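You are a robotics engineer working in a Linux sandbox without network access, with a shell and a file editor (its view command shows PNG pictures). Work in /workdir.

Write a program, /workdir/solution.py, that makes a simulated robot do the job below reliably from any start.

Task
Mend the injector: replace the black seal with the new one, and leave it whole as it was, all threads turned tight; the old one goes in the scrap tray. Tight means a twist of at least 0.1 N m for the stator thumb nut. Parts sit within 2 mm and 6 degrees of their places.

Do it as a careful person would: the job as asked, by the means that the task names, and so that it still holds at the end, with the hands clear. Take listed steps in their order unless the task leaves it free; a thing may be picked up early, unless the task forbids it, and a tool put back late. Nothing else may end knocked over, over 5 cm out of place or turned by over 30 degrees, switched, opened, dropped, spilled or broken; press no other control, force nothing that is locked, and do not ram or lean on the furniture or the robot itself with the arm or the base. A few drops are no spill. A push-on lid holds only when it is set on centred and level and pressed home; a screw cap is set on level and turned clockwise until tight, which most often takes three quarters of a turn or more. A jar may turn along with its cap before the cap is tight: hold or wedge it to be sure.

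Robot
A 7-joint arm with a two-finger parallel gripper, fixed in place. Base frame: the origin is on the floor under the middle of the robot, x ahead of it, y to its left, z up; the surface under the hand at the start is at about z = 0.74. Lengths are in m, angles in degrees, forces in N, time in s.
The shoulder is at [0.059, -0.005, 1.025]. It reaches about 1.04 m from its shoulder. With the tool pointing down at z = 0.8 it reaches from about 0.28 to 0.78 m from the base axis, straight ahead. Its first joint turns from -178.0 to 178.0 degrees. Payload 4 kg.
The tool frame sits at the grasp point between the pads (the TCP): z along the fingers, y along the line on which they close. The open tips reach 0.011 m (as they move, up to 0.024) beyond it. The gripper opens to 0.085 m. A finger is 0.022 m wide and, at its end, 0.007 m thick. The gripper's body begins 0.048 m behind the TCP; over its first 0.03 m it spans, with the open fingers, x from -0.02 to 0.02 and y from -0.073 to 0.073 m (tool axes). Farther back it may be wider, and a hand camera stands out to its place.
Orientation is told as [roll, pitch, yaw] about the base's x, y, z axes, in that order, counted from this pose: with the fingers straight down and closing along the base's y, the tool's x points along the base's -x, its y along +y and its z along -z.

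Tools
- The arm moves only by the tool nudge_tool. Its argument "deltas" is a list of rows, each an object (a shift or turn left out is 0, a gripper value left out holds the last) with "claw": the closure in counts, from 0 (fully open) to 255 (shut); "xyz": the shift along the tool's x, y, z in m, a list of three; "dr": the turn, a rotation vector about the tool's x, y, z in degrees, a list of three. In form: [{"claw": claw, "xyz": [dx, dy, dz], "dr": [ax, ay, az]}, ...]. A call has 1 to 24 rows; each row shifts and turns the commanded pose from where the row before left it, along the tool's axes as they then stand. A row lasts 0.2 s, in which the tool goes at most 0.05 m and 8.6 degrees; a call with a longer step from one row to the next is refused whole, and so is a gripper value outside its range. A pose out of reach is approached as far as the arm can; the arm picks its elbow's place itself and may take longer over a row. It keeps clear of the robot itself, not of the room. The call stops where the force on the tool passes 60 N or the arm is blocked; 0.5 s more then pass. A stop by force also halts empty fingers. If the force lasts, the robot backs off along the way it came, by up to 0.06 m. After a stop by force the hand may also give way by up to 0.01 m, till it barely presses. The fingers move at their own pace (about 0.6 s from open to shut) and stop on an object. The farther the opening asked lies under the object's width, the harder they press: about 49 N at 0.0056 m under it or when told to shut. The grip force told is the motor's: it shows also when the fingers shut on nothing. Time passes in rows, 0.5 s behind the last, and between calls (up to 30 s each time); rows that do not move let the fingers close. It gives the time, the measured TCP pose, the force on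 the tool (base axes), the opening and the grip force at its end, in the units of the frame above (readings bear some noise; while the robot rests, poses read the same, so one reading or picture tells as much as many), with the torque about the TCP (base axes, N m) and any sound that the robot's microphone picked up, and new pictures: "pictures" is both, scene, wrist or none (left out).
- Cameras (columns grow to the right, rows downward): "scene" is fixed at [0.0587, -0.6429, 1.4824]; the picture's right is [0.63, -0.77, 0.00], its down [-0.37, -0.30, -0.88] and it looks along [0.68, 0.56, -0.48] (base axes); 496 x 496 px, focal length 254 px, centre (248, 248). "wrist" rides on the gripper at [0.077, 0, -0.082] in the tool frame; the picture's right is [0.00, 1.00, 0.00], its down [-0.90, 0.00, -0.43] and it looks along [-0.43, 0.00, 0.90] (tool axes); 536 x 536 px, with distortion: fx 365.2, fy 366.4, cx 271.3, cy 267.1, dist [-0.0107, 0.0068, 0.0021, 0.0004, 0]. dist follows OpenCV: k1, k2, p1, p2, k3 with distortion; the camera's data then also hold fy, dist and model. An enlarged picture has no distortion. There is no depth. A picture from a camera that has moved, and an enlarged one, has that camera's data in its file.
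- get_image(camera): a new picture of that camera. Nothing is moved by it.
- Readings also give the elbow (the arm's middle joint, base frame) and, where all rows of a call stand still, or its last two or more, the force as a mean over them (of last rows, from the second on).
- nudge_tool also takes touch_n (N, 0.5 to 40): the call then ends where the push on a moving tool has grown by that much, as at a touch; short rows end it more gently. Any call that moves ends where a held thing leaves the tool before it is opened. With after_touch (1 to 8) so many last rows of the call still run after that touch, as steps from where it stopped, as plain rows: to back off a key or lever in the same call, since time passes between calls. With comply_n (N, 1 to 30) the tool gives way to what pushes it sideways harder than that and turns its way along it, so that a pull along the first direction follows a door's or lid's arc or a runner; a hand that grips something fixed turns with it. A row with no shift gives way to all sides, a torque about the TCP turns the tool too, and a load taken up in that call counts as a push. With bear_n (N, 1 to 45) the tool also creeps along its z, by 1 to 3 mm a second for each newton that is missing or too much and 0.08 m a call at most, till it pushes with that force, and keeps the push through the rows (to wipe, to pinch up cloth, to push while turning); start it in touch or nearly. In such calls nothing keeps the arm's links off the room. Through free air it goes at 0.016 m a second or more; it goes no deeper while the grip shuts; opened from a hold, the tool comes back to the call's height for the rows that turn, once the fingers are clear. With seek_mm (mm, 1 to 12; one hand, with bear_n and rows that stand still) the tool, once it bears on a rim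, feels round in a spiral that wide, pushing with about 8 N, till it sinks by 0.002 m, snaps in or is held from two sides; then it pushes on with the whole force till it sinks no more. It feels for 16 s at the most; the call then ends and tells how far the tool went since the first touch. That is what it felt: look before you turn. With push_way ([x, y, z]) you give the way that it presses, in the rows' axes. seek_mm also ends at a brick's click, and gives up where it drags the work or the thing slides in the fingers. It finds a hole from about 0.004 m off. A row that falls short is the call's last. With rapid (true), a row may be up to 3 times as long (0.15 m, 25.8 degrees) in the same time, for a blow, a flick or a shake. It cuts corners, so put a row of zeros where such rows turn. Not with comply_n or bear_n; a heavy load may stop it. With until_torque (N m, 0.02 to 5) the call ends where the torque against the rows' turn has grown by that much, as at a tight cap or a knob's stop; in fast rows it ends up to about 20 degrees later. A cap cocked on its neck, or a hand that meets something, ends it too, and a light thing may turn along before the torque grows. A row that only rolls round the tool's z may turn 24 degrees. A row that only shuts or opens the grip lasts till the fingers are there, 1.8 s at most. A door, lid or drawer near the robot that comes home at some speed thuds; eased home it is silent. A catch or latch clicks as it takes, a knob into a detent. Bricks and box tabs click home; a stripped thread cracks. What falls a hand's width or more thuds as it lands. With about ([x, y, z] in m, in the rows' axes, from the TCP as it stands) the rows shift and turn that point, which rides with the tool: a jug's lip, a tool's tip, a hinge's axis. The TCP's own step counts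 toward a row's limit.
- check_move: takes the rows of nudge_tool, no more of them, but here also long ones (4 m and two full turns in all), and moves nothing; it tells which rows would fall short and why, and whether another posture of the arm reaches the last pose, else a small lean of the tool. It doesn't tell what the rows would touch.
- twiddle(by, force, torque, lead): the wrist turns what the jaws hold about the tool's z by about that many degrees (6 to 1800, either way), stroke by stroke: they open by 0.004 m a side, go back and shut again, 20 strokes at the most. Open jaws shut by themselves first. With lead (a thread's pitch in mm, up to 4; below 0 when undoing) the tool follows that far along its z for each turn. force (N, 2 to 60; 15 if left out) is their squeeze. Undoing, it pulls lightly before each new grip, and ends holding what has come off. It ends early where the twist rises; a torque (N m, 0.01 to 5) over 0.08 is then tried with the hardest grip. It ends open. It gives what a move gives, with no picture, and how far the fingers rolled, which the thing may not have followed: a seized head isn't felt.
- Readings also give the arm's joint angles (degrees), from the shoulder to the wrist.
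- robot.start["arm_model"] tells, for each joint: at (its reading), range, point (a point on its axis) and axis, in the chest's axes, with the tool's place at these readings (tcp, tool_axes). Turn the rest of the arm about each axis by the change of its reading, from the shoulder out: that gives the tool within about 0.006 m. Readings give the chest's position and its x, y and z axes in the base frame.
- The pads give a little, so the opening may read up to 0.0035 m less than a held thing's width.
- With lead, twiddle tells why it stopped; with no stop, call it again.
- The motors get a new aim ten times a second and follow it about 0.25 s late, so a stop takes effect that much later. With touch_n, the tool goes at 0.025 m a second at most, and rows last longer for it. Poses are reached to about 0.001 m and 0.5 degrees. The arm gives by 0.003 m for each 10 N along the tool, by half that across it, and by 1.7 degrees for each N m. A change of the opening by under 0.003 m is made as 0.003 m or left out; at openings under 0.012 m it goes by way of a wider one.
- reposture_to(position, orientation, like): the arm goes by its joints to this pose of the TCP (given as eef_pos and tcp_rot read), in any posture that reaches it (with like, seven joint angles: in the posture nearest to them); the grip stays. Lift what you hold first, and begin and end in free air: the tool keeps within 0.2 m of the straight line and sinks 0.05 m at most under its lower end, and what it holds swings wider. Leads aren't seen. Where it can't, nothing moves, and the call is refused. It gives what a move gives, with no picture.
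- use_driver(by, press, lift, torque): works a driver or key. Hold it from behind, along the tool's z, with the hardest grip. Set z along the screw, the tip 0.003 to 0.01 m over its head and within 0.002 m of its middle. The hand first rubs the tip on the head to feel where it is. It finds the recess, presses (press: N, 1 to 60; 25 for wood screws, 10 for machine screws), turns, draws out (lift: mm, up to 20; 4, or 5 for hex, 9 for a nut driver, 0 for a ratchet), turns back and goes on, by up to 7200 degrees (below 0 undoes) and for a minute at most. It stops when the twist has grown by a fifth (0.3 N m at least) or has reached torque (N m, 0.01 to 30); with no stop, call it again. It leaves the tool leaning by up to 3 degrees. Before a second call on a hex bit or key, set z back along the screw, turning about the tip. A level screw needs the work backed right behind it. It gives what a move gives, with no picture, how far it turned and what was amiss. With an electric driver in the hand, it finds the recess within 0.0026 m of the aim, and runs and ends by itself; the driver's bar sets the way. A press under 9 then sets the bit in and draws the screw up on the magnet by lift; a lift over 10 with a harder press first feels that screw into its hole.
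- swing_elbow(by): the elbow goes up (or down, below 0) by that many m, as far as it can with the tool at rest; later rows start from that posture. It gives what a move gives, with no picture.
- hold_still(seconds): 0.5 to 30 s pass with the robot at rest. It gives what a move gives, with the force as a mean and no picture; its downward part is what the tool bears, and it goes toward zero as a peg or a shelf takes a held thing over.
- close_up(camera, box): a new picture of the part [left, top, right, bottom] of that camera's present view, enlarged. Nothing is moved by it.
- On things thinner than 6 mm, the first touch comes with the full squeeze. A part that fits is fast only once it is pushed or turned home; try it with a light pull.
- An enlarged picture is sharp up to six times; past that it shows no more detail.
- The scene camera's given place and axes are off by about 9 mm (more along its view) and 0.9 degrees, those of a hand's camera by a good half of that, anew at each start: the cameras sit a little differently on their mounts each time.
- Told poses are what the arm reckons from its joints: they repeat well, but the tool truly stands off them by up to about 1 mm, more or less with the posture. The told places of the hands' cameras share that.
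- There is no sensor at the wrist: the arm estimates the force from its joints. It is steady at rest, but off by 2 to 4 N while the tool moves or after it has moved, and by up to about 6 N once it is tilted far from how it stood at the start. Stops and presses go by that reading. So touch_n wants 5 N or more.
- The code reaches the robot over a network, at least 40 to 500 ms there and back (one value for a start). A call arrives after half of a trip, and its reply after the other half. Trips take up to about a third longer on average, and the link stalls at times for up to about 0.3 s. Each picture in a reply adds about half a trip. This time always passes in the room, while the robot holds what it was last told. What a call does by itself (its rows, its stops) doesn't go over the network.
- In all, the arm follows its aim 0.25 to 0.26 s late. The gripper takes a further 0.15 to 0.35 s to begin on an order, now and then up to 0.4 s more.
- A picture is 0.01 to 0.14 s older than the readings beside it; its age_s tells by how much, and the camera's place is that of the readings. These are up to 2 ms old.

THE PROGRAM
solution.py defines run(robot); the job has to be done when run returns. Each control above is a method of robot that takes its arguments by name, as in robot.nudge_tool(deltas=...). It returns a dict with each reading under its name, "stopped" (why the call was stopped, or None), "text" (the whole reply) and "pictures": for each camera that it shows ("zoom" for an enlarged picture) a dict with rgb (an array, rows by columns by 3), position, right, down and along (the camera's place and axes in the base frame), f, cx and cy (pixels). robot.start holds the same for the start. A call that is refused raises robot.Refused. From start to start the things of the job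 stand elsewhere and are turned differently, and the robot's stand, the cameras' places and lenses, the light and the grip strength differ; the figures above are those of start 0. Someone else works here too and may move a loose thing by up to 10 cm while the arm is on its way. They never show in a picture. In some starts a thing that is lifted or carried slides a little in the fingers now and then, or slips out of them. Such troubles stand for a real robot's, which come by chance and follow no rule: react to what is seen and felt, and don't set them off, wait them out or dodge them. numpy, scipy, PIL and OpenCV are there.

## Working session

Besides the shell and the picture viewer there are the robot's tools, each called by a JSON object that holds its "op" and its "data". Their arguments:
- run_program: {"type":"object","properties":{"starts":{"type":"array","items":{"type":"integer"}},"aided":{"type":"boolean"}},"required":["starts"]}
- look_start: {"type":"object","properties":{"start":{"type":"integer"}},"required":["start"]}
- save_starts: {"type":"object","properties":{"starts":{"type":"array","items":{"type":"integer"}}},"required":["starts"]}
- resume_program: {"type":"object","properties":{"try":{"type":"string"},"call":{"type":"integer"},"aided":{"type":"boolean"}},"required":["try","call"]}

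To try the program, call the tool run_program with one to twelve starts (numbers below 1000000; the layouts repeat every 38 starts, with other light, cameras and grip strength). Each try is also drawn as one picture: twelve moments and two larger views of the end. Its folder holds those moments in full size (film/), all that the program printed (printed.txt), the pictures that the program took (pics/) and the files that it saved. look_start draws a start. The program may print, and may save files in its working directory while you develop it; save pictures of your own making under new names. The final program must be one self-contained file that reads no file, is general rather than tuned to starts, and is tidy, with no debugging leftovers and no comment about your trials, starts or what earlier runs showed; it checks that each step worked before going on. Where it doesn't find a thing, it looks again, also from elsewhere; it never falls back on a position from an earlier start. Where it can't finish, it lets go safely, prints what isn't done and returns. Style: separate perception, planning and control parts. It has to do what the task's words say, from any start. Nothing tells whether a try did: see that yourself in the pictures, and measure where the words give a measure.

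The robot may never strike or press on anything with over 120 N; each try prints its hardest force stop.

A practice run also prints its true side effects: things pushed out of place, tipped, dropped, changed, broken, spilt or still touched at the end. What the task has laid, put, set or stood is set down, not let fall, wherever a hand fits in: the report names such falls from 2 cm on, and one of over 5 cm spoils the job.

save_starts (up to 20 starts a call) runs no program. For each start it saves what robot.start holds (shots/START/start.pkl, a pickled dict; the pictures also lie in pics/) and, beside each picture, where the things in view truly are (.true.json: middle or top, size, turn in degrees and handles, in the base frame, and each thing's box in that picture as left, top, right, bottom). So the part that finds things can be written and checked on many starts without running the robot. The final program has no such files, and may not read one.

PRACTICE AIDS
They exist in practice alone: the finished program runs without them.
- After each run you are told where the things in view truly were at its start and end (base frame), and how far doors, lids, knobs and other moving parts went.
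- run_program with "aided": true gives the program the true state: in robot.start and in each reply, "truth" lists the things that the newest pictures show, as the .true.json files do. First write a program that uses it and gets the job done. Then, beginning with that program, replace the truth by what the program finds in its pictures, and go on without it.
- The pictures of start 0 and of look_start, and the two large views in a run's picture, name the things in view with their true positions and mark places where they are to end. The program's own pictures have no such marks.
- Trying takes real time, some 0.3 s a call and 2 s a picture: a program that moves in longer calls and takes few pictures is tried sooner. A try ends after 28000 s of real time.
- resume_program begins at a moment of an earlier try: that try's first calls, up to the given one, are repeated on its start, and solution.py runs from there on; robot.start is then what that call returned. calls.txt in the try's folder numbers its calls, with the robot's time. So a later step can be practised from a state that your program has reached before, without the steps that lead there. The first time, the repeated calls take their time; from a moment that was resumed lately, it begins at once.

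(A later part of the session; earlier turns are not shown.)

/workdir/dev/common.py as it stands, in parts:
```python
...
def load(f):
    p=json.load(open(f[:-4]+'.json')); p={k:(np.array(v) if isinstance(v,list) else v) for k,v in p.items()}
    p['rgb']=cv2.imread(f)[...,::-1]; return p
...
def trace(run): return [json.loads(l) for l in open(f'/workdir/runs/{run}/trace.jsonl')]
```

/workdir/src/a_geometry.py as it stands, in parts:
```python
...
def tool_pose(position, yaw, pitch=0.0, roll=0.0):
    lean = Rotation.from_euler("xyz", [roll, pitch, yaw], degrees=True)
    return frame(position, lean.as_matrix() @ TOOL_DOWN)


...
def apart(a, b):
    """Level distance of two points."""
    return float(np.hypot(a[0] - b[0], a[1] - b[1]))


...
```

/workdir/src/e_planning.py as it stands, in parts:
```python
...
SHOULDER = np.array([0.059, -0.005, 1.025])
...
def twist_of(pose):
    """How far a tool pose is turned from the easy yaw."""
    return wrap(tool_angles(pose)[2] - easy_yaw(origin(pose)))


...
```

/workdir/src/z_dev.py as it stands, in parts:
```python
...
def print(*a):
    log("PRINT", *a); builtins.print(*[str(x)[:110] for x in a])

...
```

```bash
cd /workdir && cat src/g_eyes.py src/z_dev.py; cat dev/x2.py dev/t22.py dev/ed.py
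```

```text
# ======================================================================================
# Control: looking
# ======================================================================================

SWEEP = [0.6 * heading(angle) for angle in (30, 65, 100, -5, -40, 135, -75)]
FACING = -80.0      # about the turn from its bearing at which a thing faces the robot
STUD_LEVELS = mm(0, 7, 14, 21, 28, 35, 42)


class Eyes:
    """Finds the things of the job, bringing the hand's camera to where it can see them."""

    def __init__(self, robot, arm, world):
        self.arm, self.world = arm, world
        self.camera = Camera(robot, arm)
        self.scene = View(robot.start["pictures"]["scene"])

    def map_bench(self):
        self.world.bench.add(self.camera.wide(), self.arm.gap)

    def overlook(self, point):
        """Maps the bench around a point from high up."""
        gap = None if self.world.carried else FULL_GAP
        self.arm.travel(overlook(at_height(point, BENCH_Z), 0.44, 0.09), 1.0, gap)
        self.map_bench()

    def hover(self, point, yaw, ahead, gap=None):
        """Goes to the safe height, with a point that far towards the camera's side."""
        height = safe_height(self.world)
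        self.arm.travel(viewpoint(point, yaw, height, ahead), height, gap)

    def find_slab(self, slab, hint, avoid=None):
        """The pose of a plate or tray, looked for at the hint first and then all over the bench."""
        for point in ([] if hint is None else [origin(hint)]) + SWEEP:
            self.overlook(point)
            pose = self.world.bench.find(slab, avoid=avoid)
            if pose is not None and apart(origin(pose), point) > 0.09:
                self.overlook(origin(pose))
                pose = self.world.bench.find(slab, origin(pose), avoid)
            if pose is not None:
                return pose
        raise Trouble("the %s is not to be seen" % slab.name)

    def survey(self):
        """Finds the tray, the valve and the new seal's board."""
        world = self.world
        glimpse = BenchMap()
        glimpse.add(self.scene)
        self.arm.untwist()
        world.tray = self.find_slab(SCRAP_TRAY, glimpse.find(SCRAP_TRAY, least=0.3))
        plate = world.bench.find(VALVE_PLATE)
        self.find_plate(glimpse.find(VALVE_PLATE, least=0.3) if plate is None else plate)
        board = world.bench.find(SEAL_BOARD, avoid=origin(world.stand))
        if board is None:
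            board = self.find_slab(SEAL_BOARD, None, origin(world.stand))
        world.board, world.inland = board, world.bench.inland(glimpse)
        world.new_seal.pose = upright(at_height(origin(board), PEDESTAL_Z), azimuth(origin(board)) + FACING + 90)
        self.calibrate()

    def find_plate(self, hint):
        """Fixes the stand's pose roughly, by its base plate."""
        world, plate = self.world, self.find_slab(VALVE_PLATE, hint)
        before = world.stand
        if before is None:
            before = upright(BODY_Z * UP, azimuth(origin(plate)) + FACING)
        yaw = yaw_of(before) + wrap(yaw_of(plate) - yaw_of(before), 180)
        world.stand = upright(at_height(origin(plate), before[2, 3]), yaw)

    def calibrate(self):
        """Looks at the valve from four sides, which tells how the camera sits on the hand."""
        world, stand, sightings = self.world, self.world.stand, []
        for swing in (None, 80, 0, -80):
            top = place(stand, 43 * MM * UP)
            if swing is None:
                self.arm.travel(overlook(top, 0.17), safe_height(world))
                view = self.camera.zoom(top, 0.12)
                stand = locate(view, world.valve_edges(), levels(stand, mm(-8, 0, 8)), 0.025, FLOATING, 24)
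            else:
                self.arm.move(viewpoint(top, easy_yaw(top) + swing, safe_height(world) + 0.012, 0.035))
                view = self.camera.zoom(top, 0.09)
                stand = locate(view, world.valve_edges(), stand, 0.014, FLOATING, 6)
            if stand is None:
                raise Trouble("the valve is not on its plate")
            sightings.append((view, stand))
            stand = upright(place(stand, 33 * MM * UP) - 33 * MM * UP, yaw_of(stand))
        correction, stand, miss = calibrate_camera(sightings)
        if miss > 1 * MM:
            raise Trouble("the views of the valve disagree")
        self.camera.correction, world.stand = correction, stand

    def view_valve(self, yaw, ahead, size, gap=None):
        top = place(self.world.stand, 25 * MM * UP)
        self.hover(top, yaw, ahead, gap)
        return self.camera.zoom(top, size)

    def see_valve(self, yaw, gap=None):
        """Fixes the stand's pose anew, with the tool turned as for the work to come."""
        world = self.world
        stand = locate_stand(self.view_valve(yaw, 0.055, 0.085, gap), world, world.stand, 6 * MM, 6)
        if stand is not None:
            world.stand = stand
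            return
        self.find_plate(world.stand)
        for twist in (0, 70, -70):
            view = self.view_valve(easy_yaw(origin(world.stand)) + twist, 0.06, 0.13)
            stand = locate_stand(view, world, world.stand, 0.025, 24)
            if stand is not None:
                world.stand = stand
                raise Trouble("the valve had to be found again")
        raise Trouble("the valve does not look as it should")

    def sits(self, item):
        """Whether a part lies level on its seat."""
        seat = self.world.seat_of(item)
        view = self.view_valve(grip_yaw(self.world, item, seat), 0.035, 0.08)
        pose = locate(view, item.part.face, seat, 3 * MM, FLOATING, 6 * item.part.keyed, 0.72)
        if pose is None:
            return False
        middle = item.part.height * UP
        off = place(inverse(seat) @ pose, middle) - middle
        return np.hypot(*off[:2]) < 2.5 * MM and abs(off[2]) < 3.5 * MM and tilt_of(pose) < 6

    def note(self, item, pose):
        """Takes a sighting as the part's pose, unless it is none or shows another part."""
        if pose is None or self.world.is_another(item, pose):
            return False
        item.pose = pose
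        return True

    def see_on_valve(self, item):
        """Looks for a part that rests on the valve, on its seat or off it; tells whether it is there."""
        part, seat = item.part, self.world.seat_of(item)
        if self.sits(item):
            item.mounted = True
            return True
        view = self.camera.zoom(place(self.world.stand, STUD_TOP * UP), 0.12)
        guesses = levels(seat, STUD_LEVELS[STUD_LEVELS < item.entry + 7 * MM])
        return self.note(item, locate(view, part.edges, guesses, 0.025, FLOATING, 90 * part.keyed, 0.5))

    def see_loose(self, item, spread, yaw_spread):
        """Looks from where the hand stands for a part near its last place; tells whether it is there."""
        part = item.part
        view = self.camera.zoom(place(item.pose, part.height / 2 * UP), part.width + 2 * spread + 0.02)
        return self.note(item, locate_loose(view, self.world, part, item.pose, spread, yaw_spread))

    def see_closely(self, item, spread, yaw_spread):
        """Goes over a part's last place and looks for it; one that has fallen over is seen from straight above."""
        world, part = self.world, item.part
        if not fallen(item.pose):
            self.hover(origin(item.pose), grip_yaw(world, item, item.pose), 0.04, part.width + 0.014)
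            if not self.see_loose(item, spread, yaw_spread):
                return False
        if fallen(item.pose):
            self.arm.travel(overlook(footing(part, item.pose), 0.27), safe_height(world), part.width + 0.014)
            return self.see_loose(item, spread, yaw_spread)
        return True

    def see_at(self, item, spot, yaw):
        """Looks from high up for a part around a spot; tells whether it is there."""
        part = item.part
        guess = upright(self.world.ground(spot) - part.foot * UP, yaw)
        view = self.camera.zoom(place(guess, part.height / 2 * UP), part.width + 0.1)
        pose = locate_loose(view, self.world, part, guess, 0.04, 90)
        return pose is not None and apart(origin(pose), origin(self.world.stand)) > 0.03 and self.note(item, pose)

    def find(self, item):
        """Finds a part that is neither mounted nor carried: where it was last, else all around."""
        world, last = self.world, item.pose
        if apart(origin(last), origin(world.stand)) < 0.05:
            if self.see_on_valve(item):
                return
        elif self.see_closely(item, 0.035, 90):
            return
        near, bearing = origin(last), azimuth(origin(last))
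        around = [near, near - 0.13 * heading(bearing)] + [near + 0.15 * heading(bearing + a) for a in (70, -70)]
        for point in around + sorted(SWEEP, key=partial(apart, near))[:4]:
            self.overlook(point)
            for spot in list(world.bench.spots(point, 0.3))[:25]:
                if self.see_at(item, spot, yaw_of(last)):
                    if self.see_closely(item, 0.02, 9):
                        return
                    self.overlook(point)
        item.pose = last
        raise Trouble("the %s is not to be seen" % item.part.name)

    def see_held(self, item):
        """Measures how the carried part sits in the fingers; tells whether it is still as it was gripped."""
        part = item.part
        if askew(item):
            return False
        middle = place(self.arm.pose @ item.held, 0.6 * part.height * UP)
        view = self.camera.zoom(middle, part.width + 0.024)
        tool = self.camera.tool_in(view)
        pose = locate(view, part.edges, tool @ item.held, 6 * MM, FLOATING, 12 * part.keyed)
        if pose is None:
            view = self.camera.zoom(middle, part.width + 0.05)
            pose = locate(view, part.edges, slides_of(part, tool, item.held), 0.016, FLOATING, 12 * part.keyed)
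        if pose is None:
            return False
        item.held = inverse(tool) @ pose
        slide = origin(item.held) - (tip_reach(part.width) + part.tips) * UP
        return (np.linalg.norm(slide) < 6 * MM and part.tips + slide[2] > -ROTOR_HEIGHT
                and lean_of(item.held) < (12 if part.keyed else 5))

    def ground_is(self, colour, point, radius, yaw):
        """Whether the ground around a point has that colour throughout."""
        self.hover(point, yaw, 0.06)
        self.map_bench()
        return self.world.bench.share(colour, point, 0.0, radius) > 0.97

    def lies_in_tray(self, item):
        """Whether a seal shows as a dark disc on the tray's red."""
        point, bench = origin(item.pose), self.world.bench
        self.hover(point, tool_angles(self.arm.aim)[2], 0.06)
        self.map_bench()
        return bench.share(RED, point, 0.0, 0.008) < 0.3 and bench.share(RED, point, 0.019, 0.027) > 0.6


import builtins, inspect, json, pickle, time, traceback
np.set_printoptions(precision=2, suppress=True, linewidth=200)
TRUTH = []
LOG = open("log.txt", "w", buffering=1)
CALLS = open("trace.jsonl", "w", buffering=1)
NOTES = open("notes.pkl", "wb")
COUNT = {"calls": 0, "pics": 2, "t": 0, "t0": time.time()}
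LIMIT, RESUME, LAST, EXTRA = 19, None, {}, None

def log(*a):
    a = [round(float(x), 2) if isinstance(x, (float, np.floating)) and abs(x) > 0.1 else round(float(x), 4) if isinstance(x, (float, np.floating)) else x for x in a]
    builtins.print("c%d p%d t%.0f r%.0f" % (COUNT["calls"], COUNT["pics"] - 1, COUNT["t"], time.time() - COUNT["t0"]), *a, file=LOG)

def print(*a):
    log("PRINT", *a); builtins.print(*[str(x)[:110] for x in a])

def _keep(name):
    inner = globals()[name]
    def call(*a, **k):
        LAST[name] = inner(*a, **k)
        return LAST[name]
    globals()[name] = call
_keep("search_edges"); _keep("fit_edges"); _keep("calibrate_camera")
_locate = locate
def locate(view, edges, guess, spread, *a, **k):
    pose = _locate(view, edges, guess, spread, *a, **k)
    fit, score = LAST["fit_edges"], LAST["search_edges"][1]
    by = [f.function for f in inspect.stack()[1:6] if f.function not in ('call', 'locate_loose', 'standing')]
    pickle.dump(dict(pic=COUNT["pics"] - 1, cam=view.pose, edges=[tuple(e) for e in edges], guess=np.reshape(guess,(-1,4,4))[0], spread=spread, score=score, pose=fit.pose, ok=pose is not None, support=fit.support, by=by, truth=list(TRUTH)), NOTES); NOTES.flush()
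    d = inverse(np.reshape(guess,(-1,4,4))[0]) @ fit.pose
    log("     ", by[0], by[1], "ok" if pose is not None else "NONE", score, fit.support, "d", origin(d) / MM, "yaw %.1f tilt %.1f" % (yaw_of(d), tilt_of(d)))
    return pose

_lying = locate_lying_nut
def locate_lying_nut(view, point, spread):
    pose = _lying(view, point, spread)
    if pose is not None:
        log("      lying", place(pose, mm(0, 0, 11)) / MM, azimuth(pose[:3, 2]), [(np.array(t["centre"]) / MM, t["yaw"], t["tilt"]) for t in TRUTH if "centre" in t and apart(t["centre"], origin(pose)) < 0.03])
        if LAST.get("flip"): pose = pose @ frame(mm(0, 0, 32), turn([180, 0, 0]))
    return pose

def drop(job, item, point, z, pitch, yaw=None):
    def go():
        job.take(item)
        job.arm.travel(within_reach(tool_pose(at_height(point(), z), easy_yaw(point()) + (yaw or 0), pitch)), safe_height(job.world))
        job.arm.grip(item.part.width + 0.015); job.hands.recover()
    return "drop", go

def _watch(cls, name):
    inner = getattr(cls, name)
    def call(self, *a, **k):
        what = [x.part.name for x in a if isinstance(x, Item)]
        try:
            out = inner(self, *a, **k)
        except Exception as e:
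            log("  ", name, what, "RAISED", repr(e)[:150]); raise
        extra = []
        for x in a:
            if isinstance(x, Item):
                if x.held is not None: extra += ["held", origin(x.held) / MM, "lean %.1f" % lean_of(x.held)]
                if name == "insert" and x.held is not None: extra += ["miss", (origin(self.arm.pose) - origin(self.fitting_pose(x))) / MM]
                if name in ("screw_home", "unscrew"): extra += ["undone", x.undone]
                if name in ("find", "set_down") and x.pose is not None: extra += [origin(x.pose) / MM, 'tilt %.0f az %.0f' % (tilt_of(x.pose), azimuth(x.pose[:3, 2]))]
        if name in ("see_valve", "calibrate"): extra += [origin(self.world.stand) / MM, yaw_of(self.world.stand)]
        if name == "calibrate": extra += [origin(self.camera.correction) / MM, LAST["calibrate_camera"][2] / MM]
        if name == "find_slab": out_ = origin(out); extra += [a[0].name, out_ / MM]
        log("  ", name, *what, "" if out is None or name == "find_slab" else out / MM if name == "height_change" else out, *extra)
        return out
    setattr(cls, name, call)
for _n in "find_slab calibrate see_valve sits find see_held ground_is lies_in_tray".split(): _watch(Eyes, _n)
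for _n in "shift_grip pick_up fetch lift_off set_down insert press_home draw_up unscrew start_thread screw_home recover".split(): _watch(Hands, _n)

class Proxy:
    def __init__(self, robot):
        self._r = robot; self.start = robot.start; self.Refused = robot.Refused
    def __getattr__(self, name):
        def call(**kw):
            rep = getattr(self._r, name)(**kw)
            COUNT["calls"] += 1; COUNT["pics"] += len(rep.get("pictures") or {}); COUNT["t"] = rep.get("t", COUNT["t"])
            if rep.get("pictures") and "truth" in rep: TRUTH[:] = rep["truth"]
            rows = kw.pop("deltas", None)
            rec = {k: v for k, v in rep.items() if k not in ("pictures", "text", "chest position", "chest axes", "elbow") and (k != "truth" or rep.get("pictures"))}
            rec.update(n=COUNT["calls"], call=name, kw=kw, rows=rows and [len(rows), rows[0]], pic=COUNT["pics"] - 1 if rep.get("pictures") else None,
                       by=[f.function for f in inspect.stack()[1:9] if f.function != "call"], real=round(time.time() - COUNT["t0"], 1))
            CALLS.write(json.dumps(rec, default=lambda o: np.asarray(o).tolist()) + "\n")
            return rep
        return call

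def run(robot):
    proxy, first = Proxy(robot), 0
    if RESUME:
        st = pickle.load(open("/workdir/runs/%s/state%d.pkl" % RESUME, "rb")); first = RESUME[1]
        proxy.start = st["start"]
    job = Job(proxy)
    w, cam = job.world, job.eyes.camera
    if RESUME:
        for item, d in zip(w.items, st["items"]): vars(item).update(d)
        w.stand, w.tray, w.board, w.bench.classes, w.inland = st["world"]
        cam.correction, cam.offsets, job.arm.aim, job.arm.reading = st["rest"]
    steps = list(enumerate(job.steps()))
    def logged(k, name, step):
        def go():
            if ("seen", k) not in LAST:
                LAST["seen", k] = 1
                pickle.dump(dict(calls=COUNT["calls"], start={a: b for a, b in proxy.start.items()}, items=[{a: b for a, b in vars(i).items() if a != "part"} for i in w.items],
                                 world=(w.stand, w.tray, w.board, w.bench.classes, w.inland), rest=(cam.correction, cam.offsets, job.arm.aim, job.arm.reading)), open("state%d.pkl" % k, "wb"))
            log("=== step", k, name)
            step()
        return name, go
    if EXTRA: steps += [(20 + k, s) for k, s in enumerate(EXTRA(job))]
    job.steps = lambda: [logged(k, *s) for k, s in steps if first <= k < LIMIT or k >= 20]
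    try:
        job.run()
    except Exception:
        log(traceback.format_exc()); builtins.print(traceback.format_exc()[-300:])
ATTEMPTS = 5
RNG = []
def _inject(name):
    inner = getattr(Hands, name)
    def call(self, item, *a):
        if not RNG: RNG.append(np.random.default_rng(int(abs(self.arm.robot.start["pictures"]["scene"]["position"][0]) * 1e6) + SEED))
        key = ("dropped", item.part.name, name == "insert")
        if key not in LAST and item.part.keyed:
            LAST[key] = 1
            r, az, go = RNG[0].uniform(0.004, 0.06), RNG[0].uniform(0, 360), RNG[0].uniform() < CHANCE
            if go:
                arm = self.arm
                yaw = tool_angles(self.fitting_pose(item))[2] + RNG[0].uniform(-25, 25)
                arm.travel(within_reach(tool_pose(at_height(origin(self.world.stand) + r * heading(az), safe_height(self.world)), yaw)), safe_height(self.world))
                arm.grip(item.part.width + 0.012); arm.grip(0.0)
                things = arm.robot.get_image(camera="scene")["truth"]; arm.rest(); things = things + arm.robot.get_image(camera="wrist")["truth"]
                t = [t for t in things if t["name"] == item.part.name][-1:]
                log("DROP", item.part.name, "r %.0f" % (r / MM), [(place(inverse(self.world.stand), x["centre"]) / MM, x["tilt"]) for x in t])
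                raise Slipped("dropped " + item.part.name)
        return inner(self, item, *a)
    setattr(Hands, name, call)
for _n in ("park", "lay_in_tray", "insert"): _inject(_n)
_find = Eyes.find
def _once(self, item):
    if LAST.get("lost"): raise Trouble("lost")
    try: return _find(self, item)
    except Trouble as t:
        if "not to be seen" in str(t): LAST["lost"] = 1
        raise
Eyes.find = _once
_print = print
def print(*a):
    if "lost" not in str(a[-1]): _print(*[str(x)[:44] for x in a])
exec(open('dev/common.py').read())
def tw(r):
    a=r['tcp_rot']; return twist_of(tool_pose(r['eef_pos'],a[2],a[1],a[0]))
tr=trace('019_start0')
for r in tr:
    if r['n'] in (147,164,170,183,190,196,202,207,214,216,218,229,231,233) and 'eef_pos' in r:
        print(r['n'],r['by'][3:5],np.round(r['joint angles']).astype(int),'twist %.0f'%tw(r),[ (k,str(v)[:150]) for k,v in r.items() if k.startswith('out of')])
for run in sorted(os.listdir('runs')):
    if run[:3]<'015' or not os.path.exists(f'runs/{run}/trace.jsonl'): continue
    tr=[r for r in trace(run) if 'eef_pos' in r]
    oo=[(r['n'],r['by'][2:4][-1],int(r['joint angles'][6])) for r in tr if any(k.startswith('out of') for k in r)]
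    off=[wrap(r['joint angles'][6]-tw(r)) for r in tr]
    print(run[:3]+run[9:],'%d..%d'%(min(off),max(off)),len(oo),oo[:2] or '',end=' | ')
def edit(p,*pairs):
    p='/workdir/src/'+[f for f in __import__('os').listdir('/workdir/src') if f.startswith(p)][0]
    s=open(p).read()
    for a,b in pairs:
        if isinstance(a,tuple):
            i=s.index(a[0]); j=s.index(a[1],i) if a[1] else len(s); s=s[:i]+b+s[j:]
        else:
            assert s.count(a)==1,(p,a,s.count(a)); s=s.replace(a,b)
    open(p,'w').write(s)
```

```bash
cd /workdir && python3 dev/t22.py; echo; cat dev/common.py; python3 - <<'E'
import pickle,glob
st=pickle.load(open(sorted(glob.glob('/workdir/shots/*/start.pkl'))[0],'rb'))
for j in st['arm_model']['joints'] if isinstance(st['arm_model'],dict) and 'joints' in st['arm_model'] else [st['arm_model']]: print(j)
E
```

```text
170 ['reach_for', 'grasp'] [-21  69 -22  44  22  70  -8] twist 0 []
183 ['let_go', 'set_down'] [ 19  52 -30  86  32  50 -24] twist -0 []
190 ['reach_for', 'grasp'] [ 57  65  28 140   6 -82 -26] twist 0 []
196 ['hover', 'ground_is'] [ 11  33 -41  96  25  60 -22] twist -0 []
202 ['lower', 'set_down'] [ 31  71 -21  45  17  97  -8] twist 0 []
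207 ['draw_up', 'take_hold'] [-10  78 -87 145 -35 -90  77] twist 0 []
214 ['let_go', 'set_down'] [  20   80  -63   47 -128 -105  155] twist -0 []
216 ['hover', 'see_closely'] [   2   85 -116   88  -94 -117  175] twist 54 [('out of reach, approached as far as the arm can', 'row 11 (row 11: joint 6, 7 at its end (1 is at the shoulder); short by 0.003 m and 4.0 degrees)')]
218 ['pick_up', 'take'] [   3   83 -112   87  -96 -113  171] twist 47 []
229 ['draw_up', 'take_hold'] [   3   76 -101   84 -103 -103  174] twist 46 []
231 ['hover', 'ground_is'] [  -2   86 -117   80  -89 -118  175] twist 47 [('out of reach, approached as far as the arm can', 'row 4 (row 4: joint 6, 7 at its end (1 is at the shoulder); short by 0.007 m and 0.0 degrees)')]
233 ['set_down', 'park'] [  -2   86 -117   80  -89 -117  175] twist 47 [('out of reach, approached as far as the arm can', 'row 1 (row 1: joint 6, 7 at its end (1 is at the shoulder); short by 0.019 m and 2.0 degrees)')]
01538 -41..39 0  | 01559 -30..19 0  | 01561 -45..37 0  | 01567 -34..33 0  | 01568 -101..28 0  | 01571 -64..48 0  | 01572 -27..23 0  | 01574 -15..18 0  | 01774 -20..17 0  | 01778 -34..35 0  | 01780 -32..31 0  | 01782 -46..43 0  | 01784 -33..31 0  | 01785 -27..28 0  | 01787 -35..25 0  | 01789 -51..48 0  | 01791 -27..26 0  | 01792 -32..33 0  | 01793 -26..23 0  | 01794 -46..37 0  | 0180 -37..39 0  | 01811 -26..25 0  | 01813 -47..48 0  | 0182 -37..35 0  | 0184 -30..30 0  | 0186 -41..45 0  | 0188 -29..32 0  | 0189 -27..27 0  | 0190 -38..157 6 [(216, 'hover', 175), (231, 'hover', 175)] | 01911 -29..25 0  | 0194 -45..30 0  | 0196 -40..43 0  | 0198 -42..31 0  | 0199 -28..160 1 [(404, 'draw_up', 90)] | 
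import sys,glob,json,pickle,os
src=''.join(open(f).read() for f in sorted(glob.glob('/workdir/src/[a-y]_*.py')))
exec(compile(src,'src','exec'))
np.set_printoptions(precision=3,suppress=True,linewidth=200)
def load(f):
    p=json.load(open(f[:-4]+'.json')); p={k:(np.array(v) if isinstance(v,list) else v) for k,v in p.items()}
    p['rgb']=cv2.imread(f)[...,::-1]; return p
def draw(view,edges,pose,im=None,col=(255,0,0),k=1):
    im=cv2.resize(view.rgb.astype(np.uint8),None,fx=k,fy=k) if im is None else im
    pts,_,_=edge_points(view,edges,pose)
    for u in view.project(place(pose,pts)):
        cv2.circle(im,tuple(np.round(((u+0.5)*k-0.5)*16).astype(int).tolist()),14,col,-1,cv2.LINE_AA,4)
    return im
def mont(ims,cols,out='/workdir/dev/a.png',size=400,labels=None):
    ims=[cv2.resize(np.clip(i,0,255).astype(np.uint8),(size,size),interpolation=cv2.INTER_AREA) for i in ims]
    if labels:
        for i,l in zip(ims,labels): cv2.putText(i,str(l),(3,14),0,0.45,(255,255,0),1)
    while len(ims)%cols: ims.append(np.zeros_like(ims[0]))
    cv2.imwrite(out,np.vstack([np.hstack(ims[i:i+cols]) for i in range(0,len(ims),cols)])[...,::-1])
def true0(s):
    th={}
    for c in ('scene','wrist'):
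        for t in json.load(open(f'/workdir/shots/{s%38}/pics/000_{c}.true.json'))['things']: th[t['name']]=t
    return th
def v(*a): return np.array(a,float)*MM
def radii(view,edges,pose,reach=0.6*MM):
    """per edge: least-squares offset of radius and centre (mm) in its own plane"""
    pts,out,own=edge_points(view,edges,pose); dark=np.array([e.dark for e in edges])[own]
    found,n,w=trace_edges(view,pose,pts,out,dark,reach); res=[]
    for k,e in enumerate(edges):
        m=(own==k)&(w>0.5)
        if m.sum()<8: res.append([np.nan]*4); continue
        f=lambda x:((view.project(place(pose,pts[m]+out[m]*x[0]*MM+v(x[1],x[2],0)))-found[m])*n[m]).sum(1)
        r=least_squares(f,[0,0,0],loss='cauchy',f_scale=0.4); res.append([e.radius/MM+r.x[0],e.middle[0]/MM+r.x[1],e.middle[1]/MM+r.x[2],np.median(abs(r.fun))])
    return np.array(res)
def note(*a): pass
def notes(run):
    out=[]; f=open(f'/workdir/runs/{run}/notes.pkl','rb')
    while True:
        try: out.append(pickle.load(f))
        except EOFError: return out
def pics(run): return sorted(glob.glob(f'/workdir/runs/{run}/pics/*.png'),key=lambda f:(int(os.path.basename(f).split('_')[0]),f))
def view_of(run,n):
    vw=View(load(pics(run)[n['pic']])); vw.pose=n['cam']; return vw
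def trace(run): return [json.loads(l) for l in open(f'/workdir/runs/{run}/trace.jsonl')]
{'at': [-11.94, 12.72, 22.12, 81.18, -4.89, 87.12, -146.37], 'range': [[-175.0, 175.0], [-126.0, 126.0], [-175.0, 175.0], [2.0, 145.0], [-175.0, 175.0], [-117.0, 117.0], [-175.0, 175.0]], 'point': [[0.06, 0.0, -0.1284], [0.0589, -0.0053, 0.0], [0.1029, -0.0211, 0.2052], [0.1517, -0.0254, 0.4099], [0.3282, -0.1359, 0.3985], [0.4162, -0.1946, 0.393], [0.4163, -0.194, 0.2256]], 'axis': [[0.0, 0.0, 1.0], [0.2068, 0.9784, 0.0], [-0.2154, 0.0455, -0.9755], [0.5509, 0.8304, -0.0829], [-0.8298, 0.5557, 0.0519], [0.5565, 0.8308, 0.0022], [0.0002, -0.0027, 1.0]], 'slides': [False, False, False, False, False, False, False], 'tcp': [0.4162, -0.1936, 0.0835], 'tool_axes': [[-1.0, 0.0032, 0.0002], [0.0032, 1.0, 0.0027], [-0.0002, 0.0027, -1.0]]}
```

```bash
cd /workdir && python3 - <<'E'
exec(open('dev/common.py').read())
def tw(r):
    a=r['tcp_rot']; return twist_of(tool_pose(r['eef_pos'],a[2],a[1],a[0]))
tr=trace('019_start0')
for r in tr:
    if 140<r['n']<222 and 'eef_pos' in r and r['call']=='nudge_tool':
        print(r['n'],r['by'][1:4],np.round(r['joint angles']).astype(int),'twist %.0f'%tw(r),'pitch %.0f'%r['tcp_rot'][1], 'r %.2f z %.2f'%(apart(r['eef_pos'],SHOULDER),r['eef_pos'][2]),[ 1 for k,v in r.items() if k.startswith('out of')] or '')
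E
```

```text
141 ['move', 'settle', 'reach_for'] [-33  56 -44  76  40  64  21] twist 48 pitch 0 r 0.57 z 0.82 
142 ['move', 'settle', 'reach_for'] [-33  55 -44  76  40  64  21] twist 48 pitch 0 r 0.57 z 0.82 
143 ['move', 'settle', 'reach_for'] [-33  55 -44  77  40  64  21] twist 48 pitch 0 r 0.57 z 0.82 
144 ['grip', 'take_hold', 'grasp'] [-33  56 -44  76  40  64  21] twist 48 pitch -0 r 0.57 z 0.82 
145 ['move', 'rise', 'draw_up'] [-33  52 -46  74  37  69  23] twist 48 pitch -0 r 0.57 z 0.87 
146 ['move', 'rise', 'draw_up'] [-33  51 -48  72  37  73  24] twist 48 pitch -0 r 0.57 z 0.90 
148 ['move', 'travel', 'take_off'] [-29  55 -41  57  34  78  11] twist 29 pitch -0 r 0.62 z 0.90 
149 ['grip', 'take_off', 'go'] [-29  55 -41  57  34  78  11] twist 29 pitch -0 r 0.62 z 0.90 
150 ['grip', 'take_off', 'go'] [-29  55 -41  57  34  78  11] twist 29 pitch -0 r 0.62 z 0.90 
155 ['grip', 'recover', 'attempt'] [-29  55 -41  57  34  78  11] twist 29 pitch -0 r 0.62 z 0.90 
156 ['move', 'rise', 'recover'] [-29  55 -41  57  34  78  11] twist 29 pitch -0 r 0.62 z 0.90 
157 ['move', 'travel', 'hover'] [-34  50 -42  68  33  72   9] twist 29 pitch 0 r 0.58 z 0.90 
159 ['move', 'rise', 'travel'] [-32  46 -44  57  30  87  12] twist 29 pitch 0 r 0.58 z 1.00 
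160 ['move', 'travel', 'overlook'] [-54  13 -50  97  16  50 -13] twist -0 pitch 25 r 0.49 z 1.07 
163 ['move', 'travel', 'see_closely'] [-33  42 -32  86  38  36 -28] twist -0 pitch 25 r 0.65 z 0.90 
165 ['move', 'travel', 'reach_for'] [-20  63 -24  33  21  87  -6] twist 0 pitch 0 r 0.68 z 0.90 
166 ['move', 'travel', 'reach_for'] [-21  68 -22  42  22  72  -8] twist 0 pitch 0 r 0.68 z 0.78 
167 ['move', 'reach_for', 'grasp'] [-21  69 -22  43  22  70  -8] twist 0 pitch 0 r 0.68 z 0.76 
168 ['move', 'settle', 'reach_for'] [-21  69 -22  43  22  70  -8] twist 0 pitch 0 r 0.68 z 0.76 
169 ['move', 'settle', 'reach_for'] [-21  69 -22  44  22  70  -8] twist 0 pitch 0 r 0.68 z 0.76 
170 ['move', 'settle', 'reach_for'] [-21  69 -22  44  22  70  -8] twist 0 pitch 0 r 0.68 z 0.76 
171 ['move', 'settle', 'reach_for'] [-21  69 -22  43  22  70  -8] twist 0 pitch 0 r 0.68 z 0.76 
172 ['grip', 'take_hold', 'grasp'] [-20  69 -22  43  22  70  -8] twist 0 pitch 0 r 0.68 z 0.76 
173 ['move', 'rise', 'draw_up'] [-20  69 -22  43  21  71  -8] twist 0 pitch 0 r 0.68 z 0.77 
174 ['move', 'rise', 'draw_up'] [-19  62 -22  33  19  87  -6] twist 0 pitch 0 r 0.68 z 0.90 
175 ['move', 'travel', 'hover'] [ 12  37 -38  93  25  59 -22] twist -0 pitch 0 r 0.48 z 0.90 
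177 ['move', 'travel', 'set_down'] [ 16  43 -36  79  26  66 -19] twist -0 pitch 0 r 0.54 z 0.90 
178 ['move', 'travel', 'set_down'] [ 18  50 -32  85  31  53 -23] twist -0 pitch 0 r 0.54 z 0.80 
179 ['move', 'travel', 'set_down'] [ 18  50 -32  85  31  53 -23] twist -0 pitch 0 r 0.54 z 0.80 
180 ['move', 'travel', 'set_down'] [ 18  52 -32  85  32  52 -24] twist -0 pitch 0 r 0.54 z 0.79 
181 ['move', 'rise', 'lower'] [ 19  54 -30  86  33  49 -25] twist -0 pitch 0 r 0.54 z 0.76 
182 ['grip', 'let_go', 'set_down'] [ 19  54 -30  86  33  48 -25] twist -0 pitch 0 r 0.54 z 0.76 
183 ['move', 'rise', 'let_go'] [ 19  52 -30  86  32  50 -24] twist -0 pitch 0 r 0.54 z 0.78 
184 ['move', 'rise', 'travel'] [ 17  43 -34  80  25  65 -19] twist -0 pitch 0 r 0.54 z 0.90 
185 ['move', 'travel', 'hover'] [ 27  38 -22  85  15  60 -69] twist -57 pitch 0 r 0.52 z 0.90 
187 ['move', 'travel', 'see_closely'] [ 14  26 -29 115  40  21 -36] twist 0 pitch 26 r 0.51 z 0.90 
189 ['move', 'travel', 'reach_for'] [ 60  40  35 142  16 -61 -25] twist 0 pitch 60 r 0.53 z 0.90 
190 ['move', 'travel', 'reach_for'] [ 57  65  28 140   6 -82 -26] twist 0 pitch 60 r 0.53 z 0.78 
191 ['move', 'settle', 'reach_for'] [ 57  65  28 140   6 -82 -26] twist 0 pitch 60 r 0.53 z 0.78 
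192 ['move', 'reach_for', 'grasp'] [ 56  69  26 138   4 -84 -26] twist 0 pitch 60 r 0.53 z 0.76 
193 ['grip', 'take_hold', 'grasp'] [ 56  69  27 138   4 -84 -26] twist 0 pitch 60 r 0.53 z 0.76 
194 ['move', 'rise', 'draw_up'] [ 56  66  27 139   5 -83 -26] twist 0 pitch 60 r 0.53 z 0.77 
195 ['move', 'rise', 'draw_up'] [ 60  36  35 142  17 -57 -24] twist 0 pitch 60 r 0.53 z 0.91 
196 ['move', 'travel', 'hover'] [ 11  33 -41  96  25  60 -22] twist -0 pitch 0 r 0.46 z 0.92 
198 ['move', 'travel', 'set_down'] [ 31  62 -23  38  16 111  -8] twist 0 pitch -29 r 0.53 z 0.91 
199 ['move', 'travel', 'set_down'] [ 31  68 -21  44  17 100  -8] twist 0 pitch -30 r 0.53 z 0.82 
200 ['move', 'travel', 'set_down'] [ 31  68 -21  44  17 100  -8] twist 0 pitch -30 r 0.53 z 0.82 
201 ['move', 'travel', 'set_down'] [ 31  69 -21  44  17  99  -8] twist 0 pitch -30 r 0.53 z 0.80 
202 ['move', 'rise', 'lower'] [ 31  71 -21  45  17  97  -8] twist 0 pitch -30 r 0.53 z 0.78 
203 ['grip', 'shift_grip', 'set_down'] [ 31  71 -21  45  17  97  -8] twist 0 pitch -30 r 0.53 z 0.78 
204 ['move', 'shift_grip', 'set_down'] [ 47  65  12 144   2 -88 -12] twist 1 pitch 60 r 0.51 z 0.77 
205 ['grip', 'take_hold', 'shift_grip'] [ 47  65  12 144   2 -88 -12] twist 0 pitch 60 r 0.51 z 0.77 
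206 ['move', 'rise', 'draw_up'] [ 47  63  13 144   3 -87 -11] twist 1 pitch 60 r 0.51 z 0.78 
207 ['move', 'rise', 'draw_up'] [-10  78 -87 145 -35 -90  77] twist 0 pitch 60 r 0.51 z 0.91 
208 ['move', 'travel', 'set_down'] [  22   70  -65   40 -133 -117  157] twist -0 pitch -29 r 0.52 z 0.91 
209 ['move', 'travel', 'set_down'] [  20   78  -64   47 -129 -107  155] twist -0 pitch -29 r 0.52 z 0.80 
210 ['move', 'travel', 'set_down'] [  20   78  -64   47 -129 -107  155] twist -0 pitch -29 r 0.52 z 0.80 
211 ['move', 'travel', 'set_down'] [  20   79  -63   47 -129 -106  155] twist -0 pitch -29 r 0.52 z 0.79 
212 ['move', 'rise', 'lower'] [  20   81  -63   47 -128 -104  155] twist -0 pitch -29 r 0.52 z 0.76 
213 ['grip', 'let_go', 'set_down'] [  20   81  -63   47 -128 -104  155] twist -0 pitch -29 r 0.52 z 0.76 
214 ['move', 'rise', 'let_go'] [  20   80  -63   47 -128 -105  155] twist -0 pitch -29 r 0.52 z 0.78 
215 ['move', 'rise', 'travel'] [  22   71  -66   41 -132 -116  156] twist -0 pitch -29 r 0.52 z 0.90 
216 ['move', 'travel', 'hover'] [   2   85 -116   88  -94 -117  175] twist 54 pitch -2 r 0.50 z 0.90 [1]
218 ['move', 'travel', 'pick_up'] [   3   83 -112   87  -96 -113  171] twist 47 pitch -0 r 0.50 z 0.90 
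219 ['move', 'travel', 'pick_up'] [ -1  84 -97  92 -97 -97 172] twist 47 pitch -0 r 0.50 z 0.81 
221 ['move', 'travel', 'reach_for'] [  2  84 -97  89 -96 -98 172] twist 46 pitch -0 r 0.52 z 0.81 
```

```bash
cd /workdir && python3 - <<'E'
exec(open('dev/common.py').read())
for run in sorted(os.listdir('runs')):
    if run[:3]<'015' or not os.path.exists(f'runs/{run}/trace.jsonl'): continue
    tr=[r for r in trace(run) if 'eef_pos' in r]
    J=np.array([r['joint angles'] for r in tr])
    print(run[:3]+run[9:], 'j4<%d'%J[:,3].max(),'j5 %d..%d'%(J[:,4].min(),J[:,4].max()),'j6 %d..%d'%(J[:,5].min(),J[:,5].max()),'j7 %d..%d'%(J[:,6].min(),J[:,6].max()))
E
```

```text
01538 j4<113 j5 -62..65 j6 22..93 j7 -159..143
01559 j4<107 j5 -53..59 j6 33..103 j7 -170..160
01561 j4<114 j5 -58..59 j6 23..94 j7 -162..143
01567 j4<107 j5 -58..59 j6 26..96 j7 -164..148
01568 j4<144 j5 -54..175 j6 22..117 j7 -171..155
01571 j4<119 j5 -57..70 j6 40..90 j7 -158..129
01572 j4<107 j5 -53..55 j6 33..105 j7 -164..158
01574 j4<124 j5 -49..50 j6 34..93 j7 -136..137
01774 j4<142 j5 -49..51 j6 -82..117 j7 -161..159
01778 j4<117 j5 -58..61 j6 24..92 j7 -159..145
01780 j4<114 j5 -57..59 j6 28..98 j7 -166..150
01782 j4<115 j5 -58..70 j6 18..95 j7 -172..139
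01784 j4<107 j5 -57..60 j6 27..95 j7 -170..153
01785 j4<107 j5 -55..56 j6 27..99 j7 -161..154
01787 j4<107 j5 -55..62 j6 29..99 j7 -171..159
01789 j4<120 j5 -62..67 j6 18..91 j7 -168..132
01791 j4<107 j5 -55..59 j6 27..96 j7 -168..157
01792 j4<118 j5 -57..60 j6 24..89 j7 -164..151
01793 j4<111 j5 -54..53 j6 31..101 j7 -164..158
01794 j4<111 j5 -57..68 j6 23..95 j7 -173..146
0180 j4<119 j5 -63..59 j6 21..88 j7 -117..120
01811 j4<106 j5 -54..55 j6 33..97 j7 -131..131
01813 j4<127 j5 -56..59 j6 16..78 j7 -110..110
0182 j4<117 j5 -57..59 j6 25..89 j7 -122..122
0184 j4<112 j5 -55..58 j6 26..86 j7 -127..127
0186 j4<122 j5 -62..58 j6 19..84 j7 -111..113
0188 j4<114 j5 -60..56 j6 26..92 j7 -128..129
0189 j4<113 j5 -55..57 j6 28..87 j7 -126..129
0190 j4<144 j5 -132..59 j6 -117..111 j7 -117..175
01911 j4<113 j5 -54..54 j6 33..98 j7 -130..132
0194 j4<142 j5 -55..57 j6 -82..117 j7 -128..128
0196 j4<144 j5 -58..57 j6 -85..116 j7 -113..114
0198 j4<141 j5 -57..58 j6 -81..105 j7 -128..129
0199 j4<145 j5 -137..56 j6 -117..117 j7 -127..160
```

```bash
cd /workdir && python3 - <<'E'
exec(open('dev/common.py').read())
def tw(r):
    a=r['tcp_rot']; return twist_of(tool_pose(r['eef_pos'],a[2],a[1],a[0]))
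for run,sel in (('015_start68',lambda J:abs(J[4])>80 or J[3]>135 or J[5]>112),('017_start74',lambda J:abs(J[4])>80 or J[3]>135 or J[5]>108),('019_start9',lambda J:abs(J[4])>80 or J[3]>135 or J[5]>108)):
    print(run)
    for r in trace(run):
        if 'eef_pos' in r and r['call']=='nudge_tool' and sel(r['joint angles']):
            print(r['n'],r['by'][2:4],np.round(r['joint angles']).astype(int),'twist %.0f'%tw(r),'pitch %.0f'%r['tcp_rot'][1], 'r %.3f z %.2f'%(apart(r['eef_pos'],SHOULDER),r['eef_pos'][2]),[ 1 for k,v in r.items() if k.startswith('out of')] or '')
E
```

```text
015_start68
383 ['travel', 'reach_for'] [  4  83 -88 145 148  89 -98] twist 2 pitch 60 r 0.507 z 0.90 
384 ['travel', 'reach_for'] [  3 102 -71 142 172  91 -93] twist 2 pitch 60 r 0.508 z 0.79 
385 ['settle', 'reach_for'] [  3 102 -71 143 172  91 -93] twist 2 pitch 60 r 0.507 z 0.79 
386 ['settle', 'reach_for'] [  3 102 -71 143 172  91 -93] twist 2 pitch 60 r 0.505 z 0.79 
387 ['reach_for', 'grasp'] [ -2 126 -85 141 176  92 -63] twist 2 pitch 60 r 0.508 z 0.76 
388 ['settle', 'reach_for'] [ -3 126 -85 141 176  93 -63] twist 2 pitch 60 r 0.506 z 0.76 
389 ['grasp', 'fetch'] [ -2 126 -85 141 176  93 -63] twist 2 pitch 60 r 0.506 z 0.76 
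390 ['rise', 'draw_up'] [ -1 120 -84 142 174  94 -69] twist 2 pitch 60 r 0.505 z 0.77 
391 ['rise', 'draw_up'] [  4  80 -88 145 146  87 -99] twist 2 pitch 60 r 0.505 z 0.91 
394 ['travel', 'set_down'] [ 42  69 -51  33  39 117 -16] twist 0 pitch -30 r 0.538 z 0.91 
401 ['rise', 'travel'] [ 42  69 -47  34  36 115 -15] twist 0 pitch -30 r 0.538 z 0.90 
017_start74
353 ['travel', 'reach_for'] [ 10  36  -1 142   1 -57   0] twist -0 pitch 60 r 0.529 z 0.90 
354 ['travel', 'reach_for'] [ 10  60   0 140   1 -79   0] twist -0 pitch 60 r 0.529 z 0.79 
355 ['settle', 'reach_for'] [ 10  60   0 140   1 -79   0] twist -0 pitch 60 r 0.530 z 0.79 
356 ['reach_for', 'grasp'] [ 10  64   0 138   1 -82   0] twist -0 pitch 60 r 0.531 z 0.76 
357 ['settle', 'reach_for'] [ 10  64   0 138   1 -82   0] twist -0 pitch 60 r 0.530 z 0.76 
358 ['grasp', 'fetch'] [ 10  64   0 138   1 -82   0] twist -0 pitch 60 r 0.530 z 0.76 
359 ['rise', 'draw_up'] [ 10  62   0 139   1 -80   0] twist -0 pitch 60 r 0.530 z 0.77 
360 ['rise', 'draw_up'] [  9  36  -1 142   1 -57   0] twist -0 pitch 60 r 0.529 z 0.90 
363 ['travel', 'set_down'] [ 11  68   1  24  -1 117   1] twist -0 pitch -30 r 0.554 z 0.90 
371 ['rise', 'travel'] [ 11  68   1  24  -1 117   1] twist -0 pitch -30 r 0.554 z 0.90 
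376 ['travel', 'reach_for'] [ 15  36   3 142  -1 -58  -2] twist -2 pitch 60 r 0.527 z 0.90 
377 ['travel', 'reach_for'] [ 15  60   3 140  -2 -79  -3] twist -2 pitch 60 r 0.527 z 0.79 
378 ['settle', 'reach_for'] [ 14  60   3 140  -2 -79  -3] twist -2 pitch 60 r 0.528 z 0.79 
379 ['settle', 'reach_for'] [ 14  60   3 140  -2 -79  -3] twist -2 pitch 60 r 0.528 z 0.79 
380 ['reach_for', 'grasp'] [ 15  64   3 138  -2 -82  -4] twist -2 pitch 60 r 0.527 z 0.76 
381 ['settle', 'reach_for'] [ 15  64   3 139  -2 -82  -4] twist -2 pitch 60 r 0.527 z 0.76 
382 ['settle', 'reach_for'] [ 14  64   3 138  -2 -82  -4] twist -2 pitch 60 r 0.527 z 0.76 
383 ['grasp', 'fetch'] [ 14  64   3 138  -2 -82  -4] twist -2 pitch 60 r 0.527 z 0.76 
384 ['rise', 'draw_up'] [ 14  62   3 139  -2 -81  -3] twist -2 pitch 60 r 0.528 z 0.77 
385 ['rise', 'draw_up'] [ 14  34   3 142  -1 -55  -2] twist -2 pitch 60 r 0.527 z 0.91 
388 ['travel', 'set_down'] [ 11  67   1  25   0 117   0] twist -0 pitch -29 r 0.555 z 0.91 
395 ['rise', 'travel'] [ 11  67   1  26   0 116   0] twist -0 pitch -29 r 0.555 z 0.90 
019_start9
276 ['travel', 'reach_for'] [ 26  37  24 142  12 -58 -17] twist 0 pitch 60 r 0.533 z 0.90 
277 ['travel', 'reach_for'] [ 23  62  19 139   5 -80 -18] twist -0 pitch 60 r 0.534 z 0.78 
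278 ['settle', 'reach_for'] [ 24  62  20 139   5 -80 -18] twist -0 pitch 60 r 0.534 z 0.78 
279 ['reach_for', 'grasp'] [ 24  66  19 138   4 -82 -18] twist -0 pitch 60 r 0.533 z 0.76 
280 ['take_hold', 'grasp'] [ 24  66  19 138   3 -83 -18] twist -0 pitch 60 r 0.533 z 0.76 
281 ['rise', 'draw_up'] [ 24  64  19 139   4 -81 -18] twist 0 pitch 60 r 0.534 z 0.77 
282 ['rise', 'draw_up'] [ 26  33  24 141  12 -54 -16] twist 0 pitch 60 r 0.533 z 0.92 
285 ['travel', 'set_down'] [  9  66  -3  26   2 117   0] twist -0 pitch -29 r 0.551 z 0.92 
291 ['shift_grip', 'set_down'] [ 11  63   3 139   1 -82  -3] twist 0 pitch 60 r 0.528 z 0.77 
292 ['take_hold', 'shift_grip'] [ 11  63   3 139   1 -83  -3] twist 0 pitch 61 r 0.529 z 0.77 
293 ['rise', 'draw_up'] [ 12  61   3 140   1 -82  -2] twist 0 pitch 61 r 0.528 z 0.78 
294 ['rise', 'draw_up'] [ 11  34   3 142   2 -58  -2] twist 0 pitch 61 r 0.527 z 0.91 
295 ['travel', 'set_down'] [  8  65  -4  30   3 115  -1] twist -0 pitch -30 r 0.544 z 0.91 
302 ['rise', 'travel'] [  8  65  -4  31   3 113  -1] twist -0 pitch -29 r 0.545 z 0.90 
387 ['travel', 'reach_for'] [  5  54 -57 145 -23 -71  46] twist 0 pitch 60 r 0.508 z 0.90 
388 ['travel', 'reach_for'] [ -1  94 -62 142  -6 -92  73] twist -1 pitch 60 r 0.508 z 0.78 
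389 ['reach_for', 'grasp'] [ -1  97 -60 141  -3 -91  74] twist -0 pitch 60 r 0.508 z 0.76 
390 ['take_hold', 'grasp'] [ -1  97 -60 141  -2 -92  74] twist 0 pitch 60 r 0.508 z 0.76 
391 ['rise', 'draw_up'] [ -1  95 -61 142  -5 -92  73] twist 0 pitch 60 r 0.508 z 0.77 
392 ['rise', 'draw_up'] [ -3  75 -87 144 -36 -87  76] twist 0 pitch 60 r 0.507 z 0.92 
393 ['travel', 'hover'] [   3   62  -91   95 -118  -88  128] twist 0 pitch 0 r 0.457 z 0.92 
395 ['travel', 'set_down'] [  32   69  -58   37 -137 -118  161] twist 0 pitch -29 r 0.528 z 0.92 
396 ['travel', 'set_down'] [  29   75  -58   45 -134 -107  158] twist 0 pitch -29 r 0.528 z 0.82 
397 ['travel', 'set_down'] [  30   75  -58   44 -134 -107  158] twist 0 pitch -29 r 0.529 z 0.82 
398 ['travel', 'set_down'] [  29   76  -58   45 -134 -106  158] twist 0 pitch -29 r 0.529 z 0.80 
399 ['rise', 'lower'] [  29   78  -57   45 -133 -104  158] twist 0 pitch -29 r 0.529 z 0.78 
400 ['shift_grip', 'set_down'] [  29   78  -57   45 -133 -104  158] twist 0 pitch -29 r 0.529 z 0.78 
401 ['shift_grip', 'set_down'] [  8  82 -46 142  -4 -90  52] twist -0 pitch 60 r 0.505 z 0.77 
402 ['take_hold', 'shift_grip'] [  8  82 -47 142  -4 -90  53] twist 0 pitch 60 r 0.504 z 0.77 
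403 ['rise', 'draw_up'] [  8  80 -48 143  -6 -89  53] twist 0 pitch 60 r 0.505 z 0.78 
404 ['rise', 'draw_up'] [ -3  98 -86 145 -22 -98  91] twist 1 pitch 60 r 0.506 z 0.85 [1]
405 ['travel', 'set_down'] [  27   79  -77   44 -120 -116  152] twist -0 pitch -30 r 0.523 z 0.85 
406 ['travel', 'set_down'] [  27   81  -73   46 -122 -111  153] twist -0 pitch -30 r 0.522 z 0.80 
407 ['travel', 'set_down'] [  27   81  -73   46 -122 -111  153] twist 0 pitch -30 r 0.522 z 0.80 
408 ['travel', 'set_down'] [  27   82  -72   46 -122 -110  153] twist 0 pitch -30 r 0.522 z 0.79 
409 ['rise', 'lower'] [  27   84  -72   47 -121 -108  153] twist -0 pitch -30 r 0.522 z 0.76 
410 ['let_go', 'set_down'] [  27   84  -72   47 -121 -108  153] twist -0 pitch -30 r 0.522 z 0.76 
411 ['rise', 'let_go'] [  27   83  -72   46 -121 -109  153] twist 0 pitch -30 r 0.522 z 0.78 
412 ['rise', 'travel'] [  29   72  -67   41 -131 -117  156] twist 0 pitch -30 r 0.521 z 0.90 
413 ['travel', 'hover'] [   4   58  -81   92 -122  -81  154] twist 22 pitch 0 r 0.479 z 0.90 
415 ['travel', 'pick_up'] [   7   58  -78   89 -123  -80  145] twist 9 pitch 0 r 0.497 z 0.90 
416 ['travel', 'pick_up'] [   8   64  -72   94 -116  -72  141] twist 9 pitch 0 r 0.497 z 0.81 
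418 ['travel', 'reach_for'] [  10   65  -72   89 -116  -73  143] twist 9 pitch 0 r 0.516 z 0.81 
419 ['travel', 'reach_for'] [  11   68  -69   91 -114  -70  142] twist 9 pitch 0 r 0.516 z 0.78 
420 ['settle', 'reach_for'] [  11   68  -69   91 -114  -70  142] twist 9 pitch 0 r 0.517 z 0.78 
421 ['settle', 'reach_for'] [  11   68  -69   91 -114  -70  142] twist 9 pitch 0 r 0.517 z 0.78 
422 ['settle', 'reach_for'] [  11   68  -69   90 -114  -70  142] twist 9 pitch 0 r 0.517 z 0.78 
423 ['reach_for', 'grasp'] [  11   69  -68   91 -112  -69  141] twist 9 pitch 0 r 0.516 z 0.76 
424 ['settle', 'reach_for'] [  11   69  -68   91 -112  -69  141] twist 9 pitch 0 r 0.517 z 0.76 
425 ['take_hold', 'grasp'] [  11   69  -68   91 -112  -69  141] twist 9 pitch 0 r 0.517 z 0.76 
426 ['rise', 'draw_up'] [  10   68  -70   91 -113  -70  141] twist 9 pitch 0 r 0.517 z 0.78 
427 ['rise', 'draw_up'] [   9   59  -76   84 -123  -81  147] twist 9 pitch 0 r 0.516 z 0.90 
429 ['travel', 'hover'] [  -4   60  -68   68 -126  -82  130] twist -17 pitch 0 r 0.583 z 0.90 
431 ['travel', 'insert'] [   2   65  -65   51 -125  -90  139] twist -16 pitch -1 r 0.634 z 0.90 
432 ['travel', 'insert'] [   2   67  -65   53 -124  -86  138] twist -16 pitch -1 r 0.635 z 0.87 
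434 ['settle', 'insert'] [   2   67  -64   53 -124  -86  138] twist -16 pitch -1 r 0.636 z 0.87 
435 ['settle', 'insert'] [   2   67  -64   53 -124  -86  138] twist -16 pitch -1 r 0.636 z 0.87 
436 ['settle', 'insert'] [   2   67  -64   53 -124  -86  138] twist -16 pitch -1 r 0.636 z 0.87 
437 ['settle', 'insert'] [   2   67  -64   53 -124  -86  138] twist -16 pitch -1 r 0.636 z 0.87 
438 ['settle', 'insert'] [   2   67  -64   53 -124  -86  138] twist -16 pitch -1 r 0.636 z 0.87 
439 ['settle', 'insert'] [   2   67  -64   53 -124  -86  138] twist -16 pitch -1 r 0.636 z 0.87 
440 ['settle', 'insert'] [   2   67  -64   53 -124  -86  138] twist -16 pitch -1 r 0.636 z 0.87 
441 ['rise', 'lower'] [   1   68  -64   55 -123  -84  137] twist -16 pitch -1 r 0.636 z 0.84 
442 ['rise', 'lower'] [   1   68  -64   56 -123  -83  137] twist -16 pitch -0 r 0.636 z 0.84 
443 ['let_go', 'press_home'] [   2   69  -64   55 -123  -84  138] twist -16 pitch -1 r 0.636 z 0.84 
444 ['rise', 'let_go'] [   2   68  -64   54 -123  -85  138] twist -16 pitch -1 r 0.636 z 0.86 
445 ['rise', 'travel'] [   3   65  -65   50 -125  -90  140] twist -16 pitch -1 r 0.636 z 0.90 
446 ['travel', 'hover'] [  -2   62  -67   63 -126  -85  132] twist -18 pitch 0 r 0.601 z 0.90 
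449 ['rise', 'recover'] [  -2   62  -67   62 -126  -85  132] twist -18 pitch -0 r 0.602 z 0.90 
450 ['rise', 'travel'] [   1   56  -69   50 -129  -97  138] twist -18 pitch -0 r 0.602 z 1.00 
451 ['travel', 'clear_hand'] [ -19   43  -84   81 -137  -93  142] twist -0 pitch 0 r 0.449 z 1.05 
```

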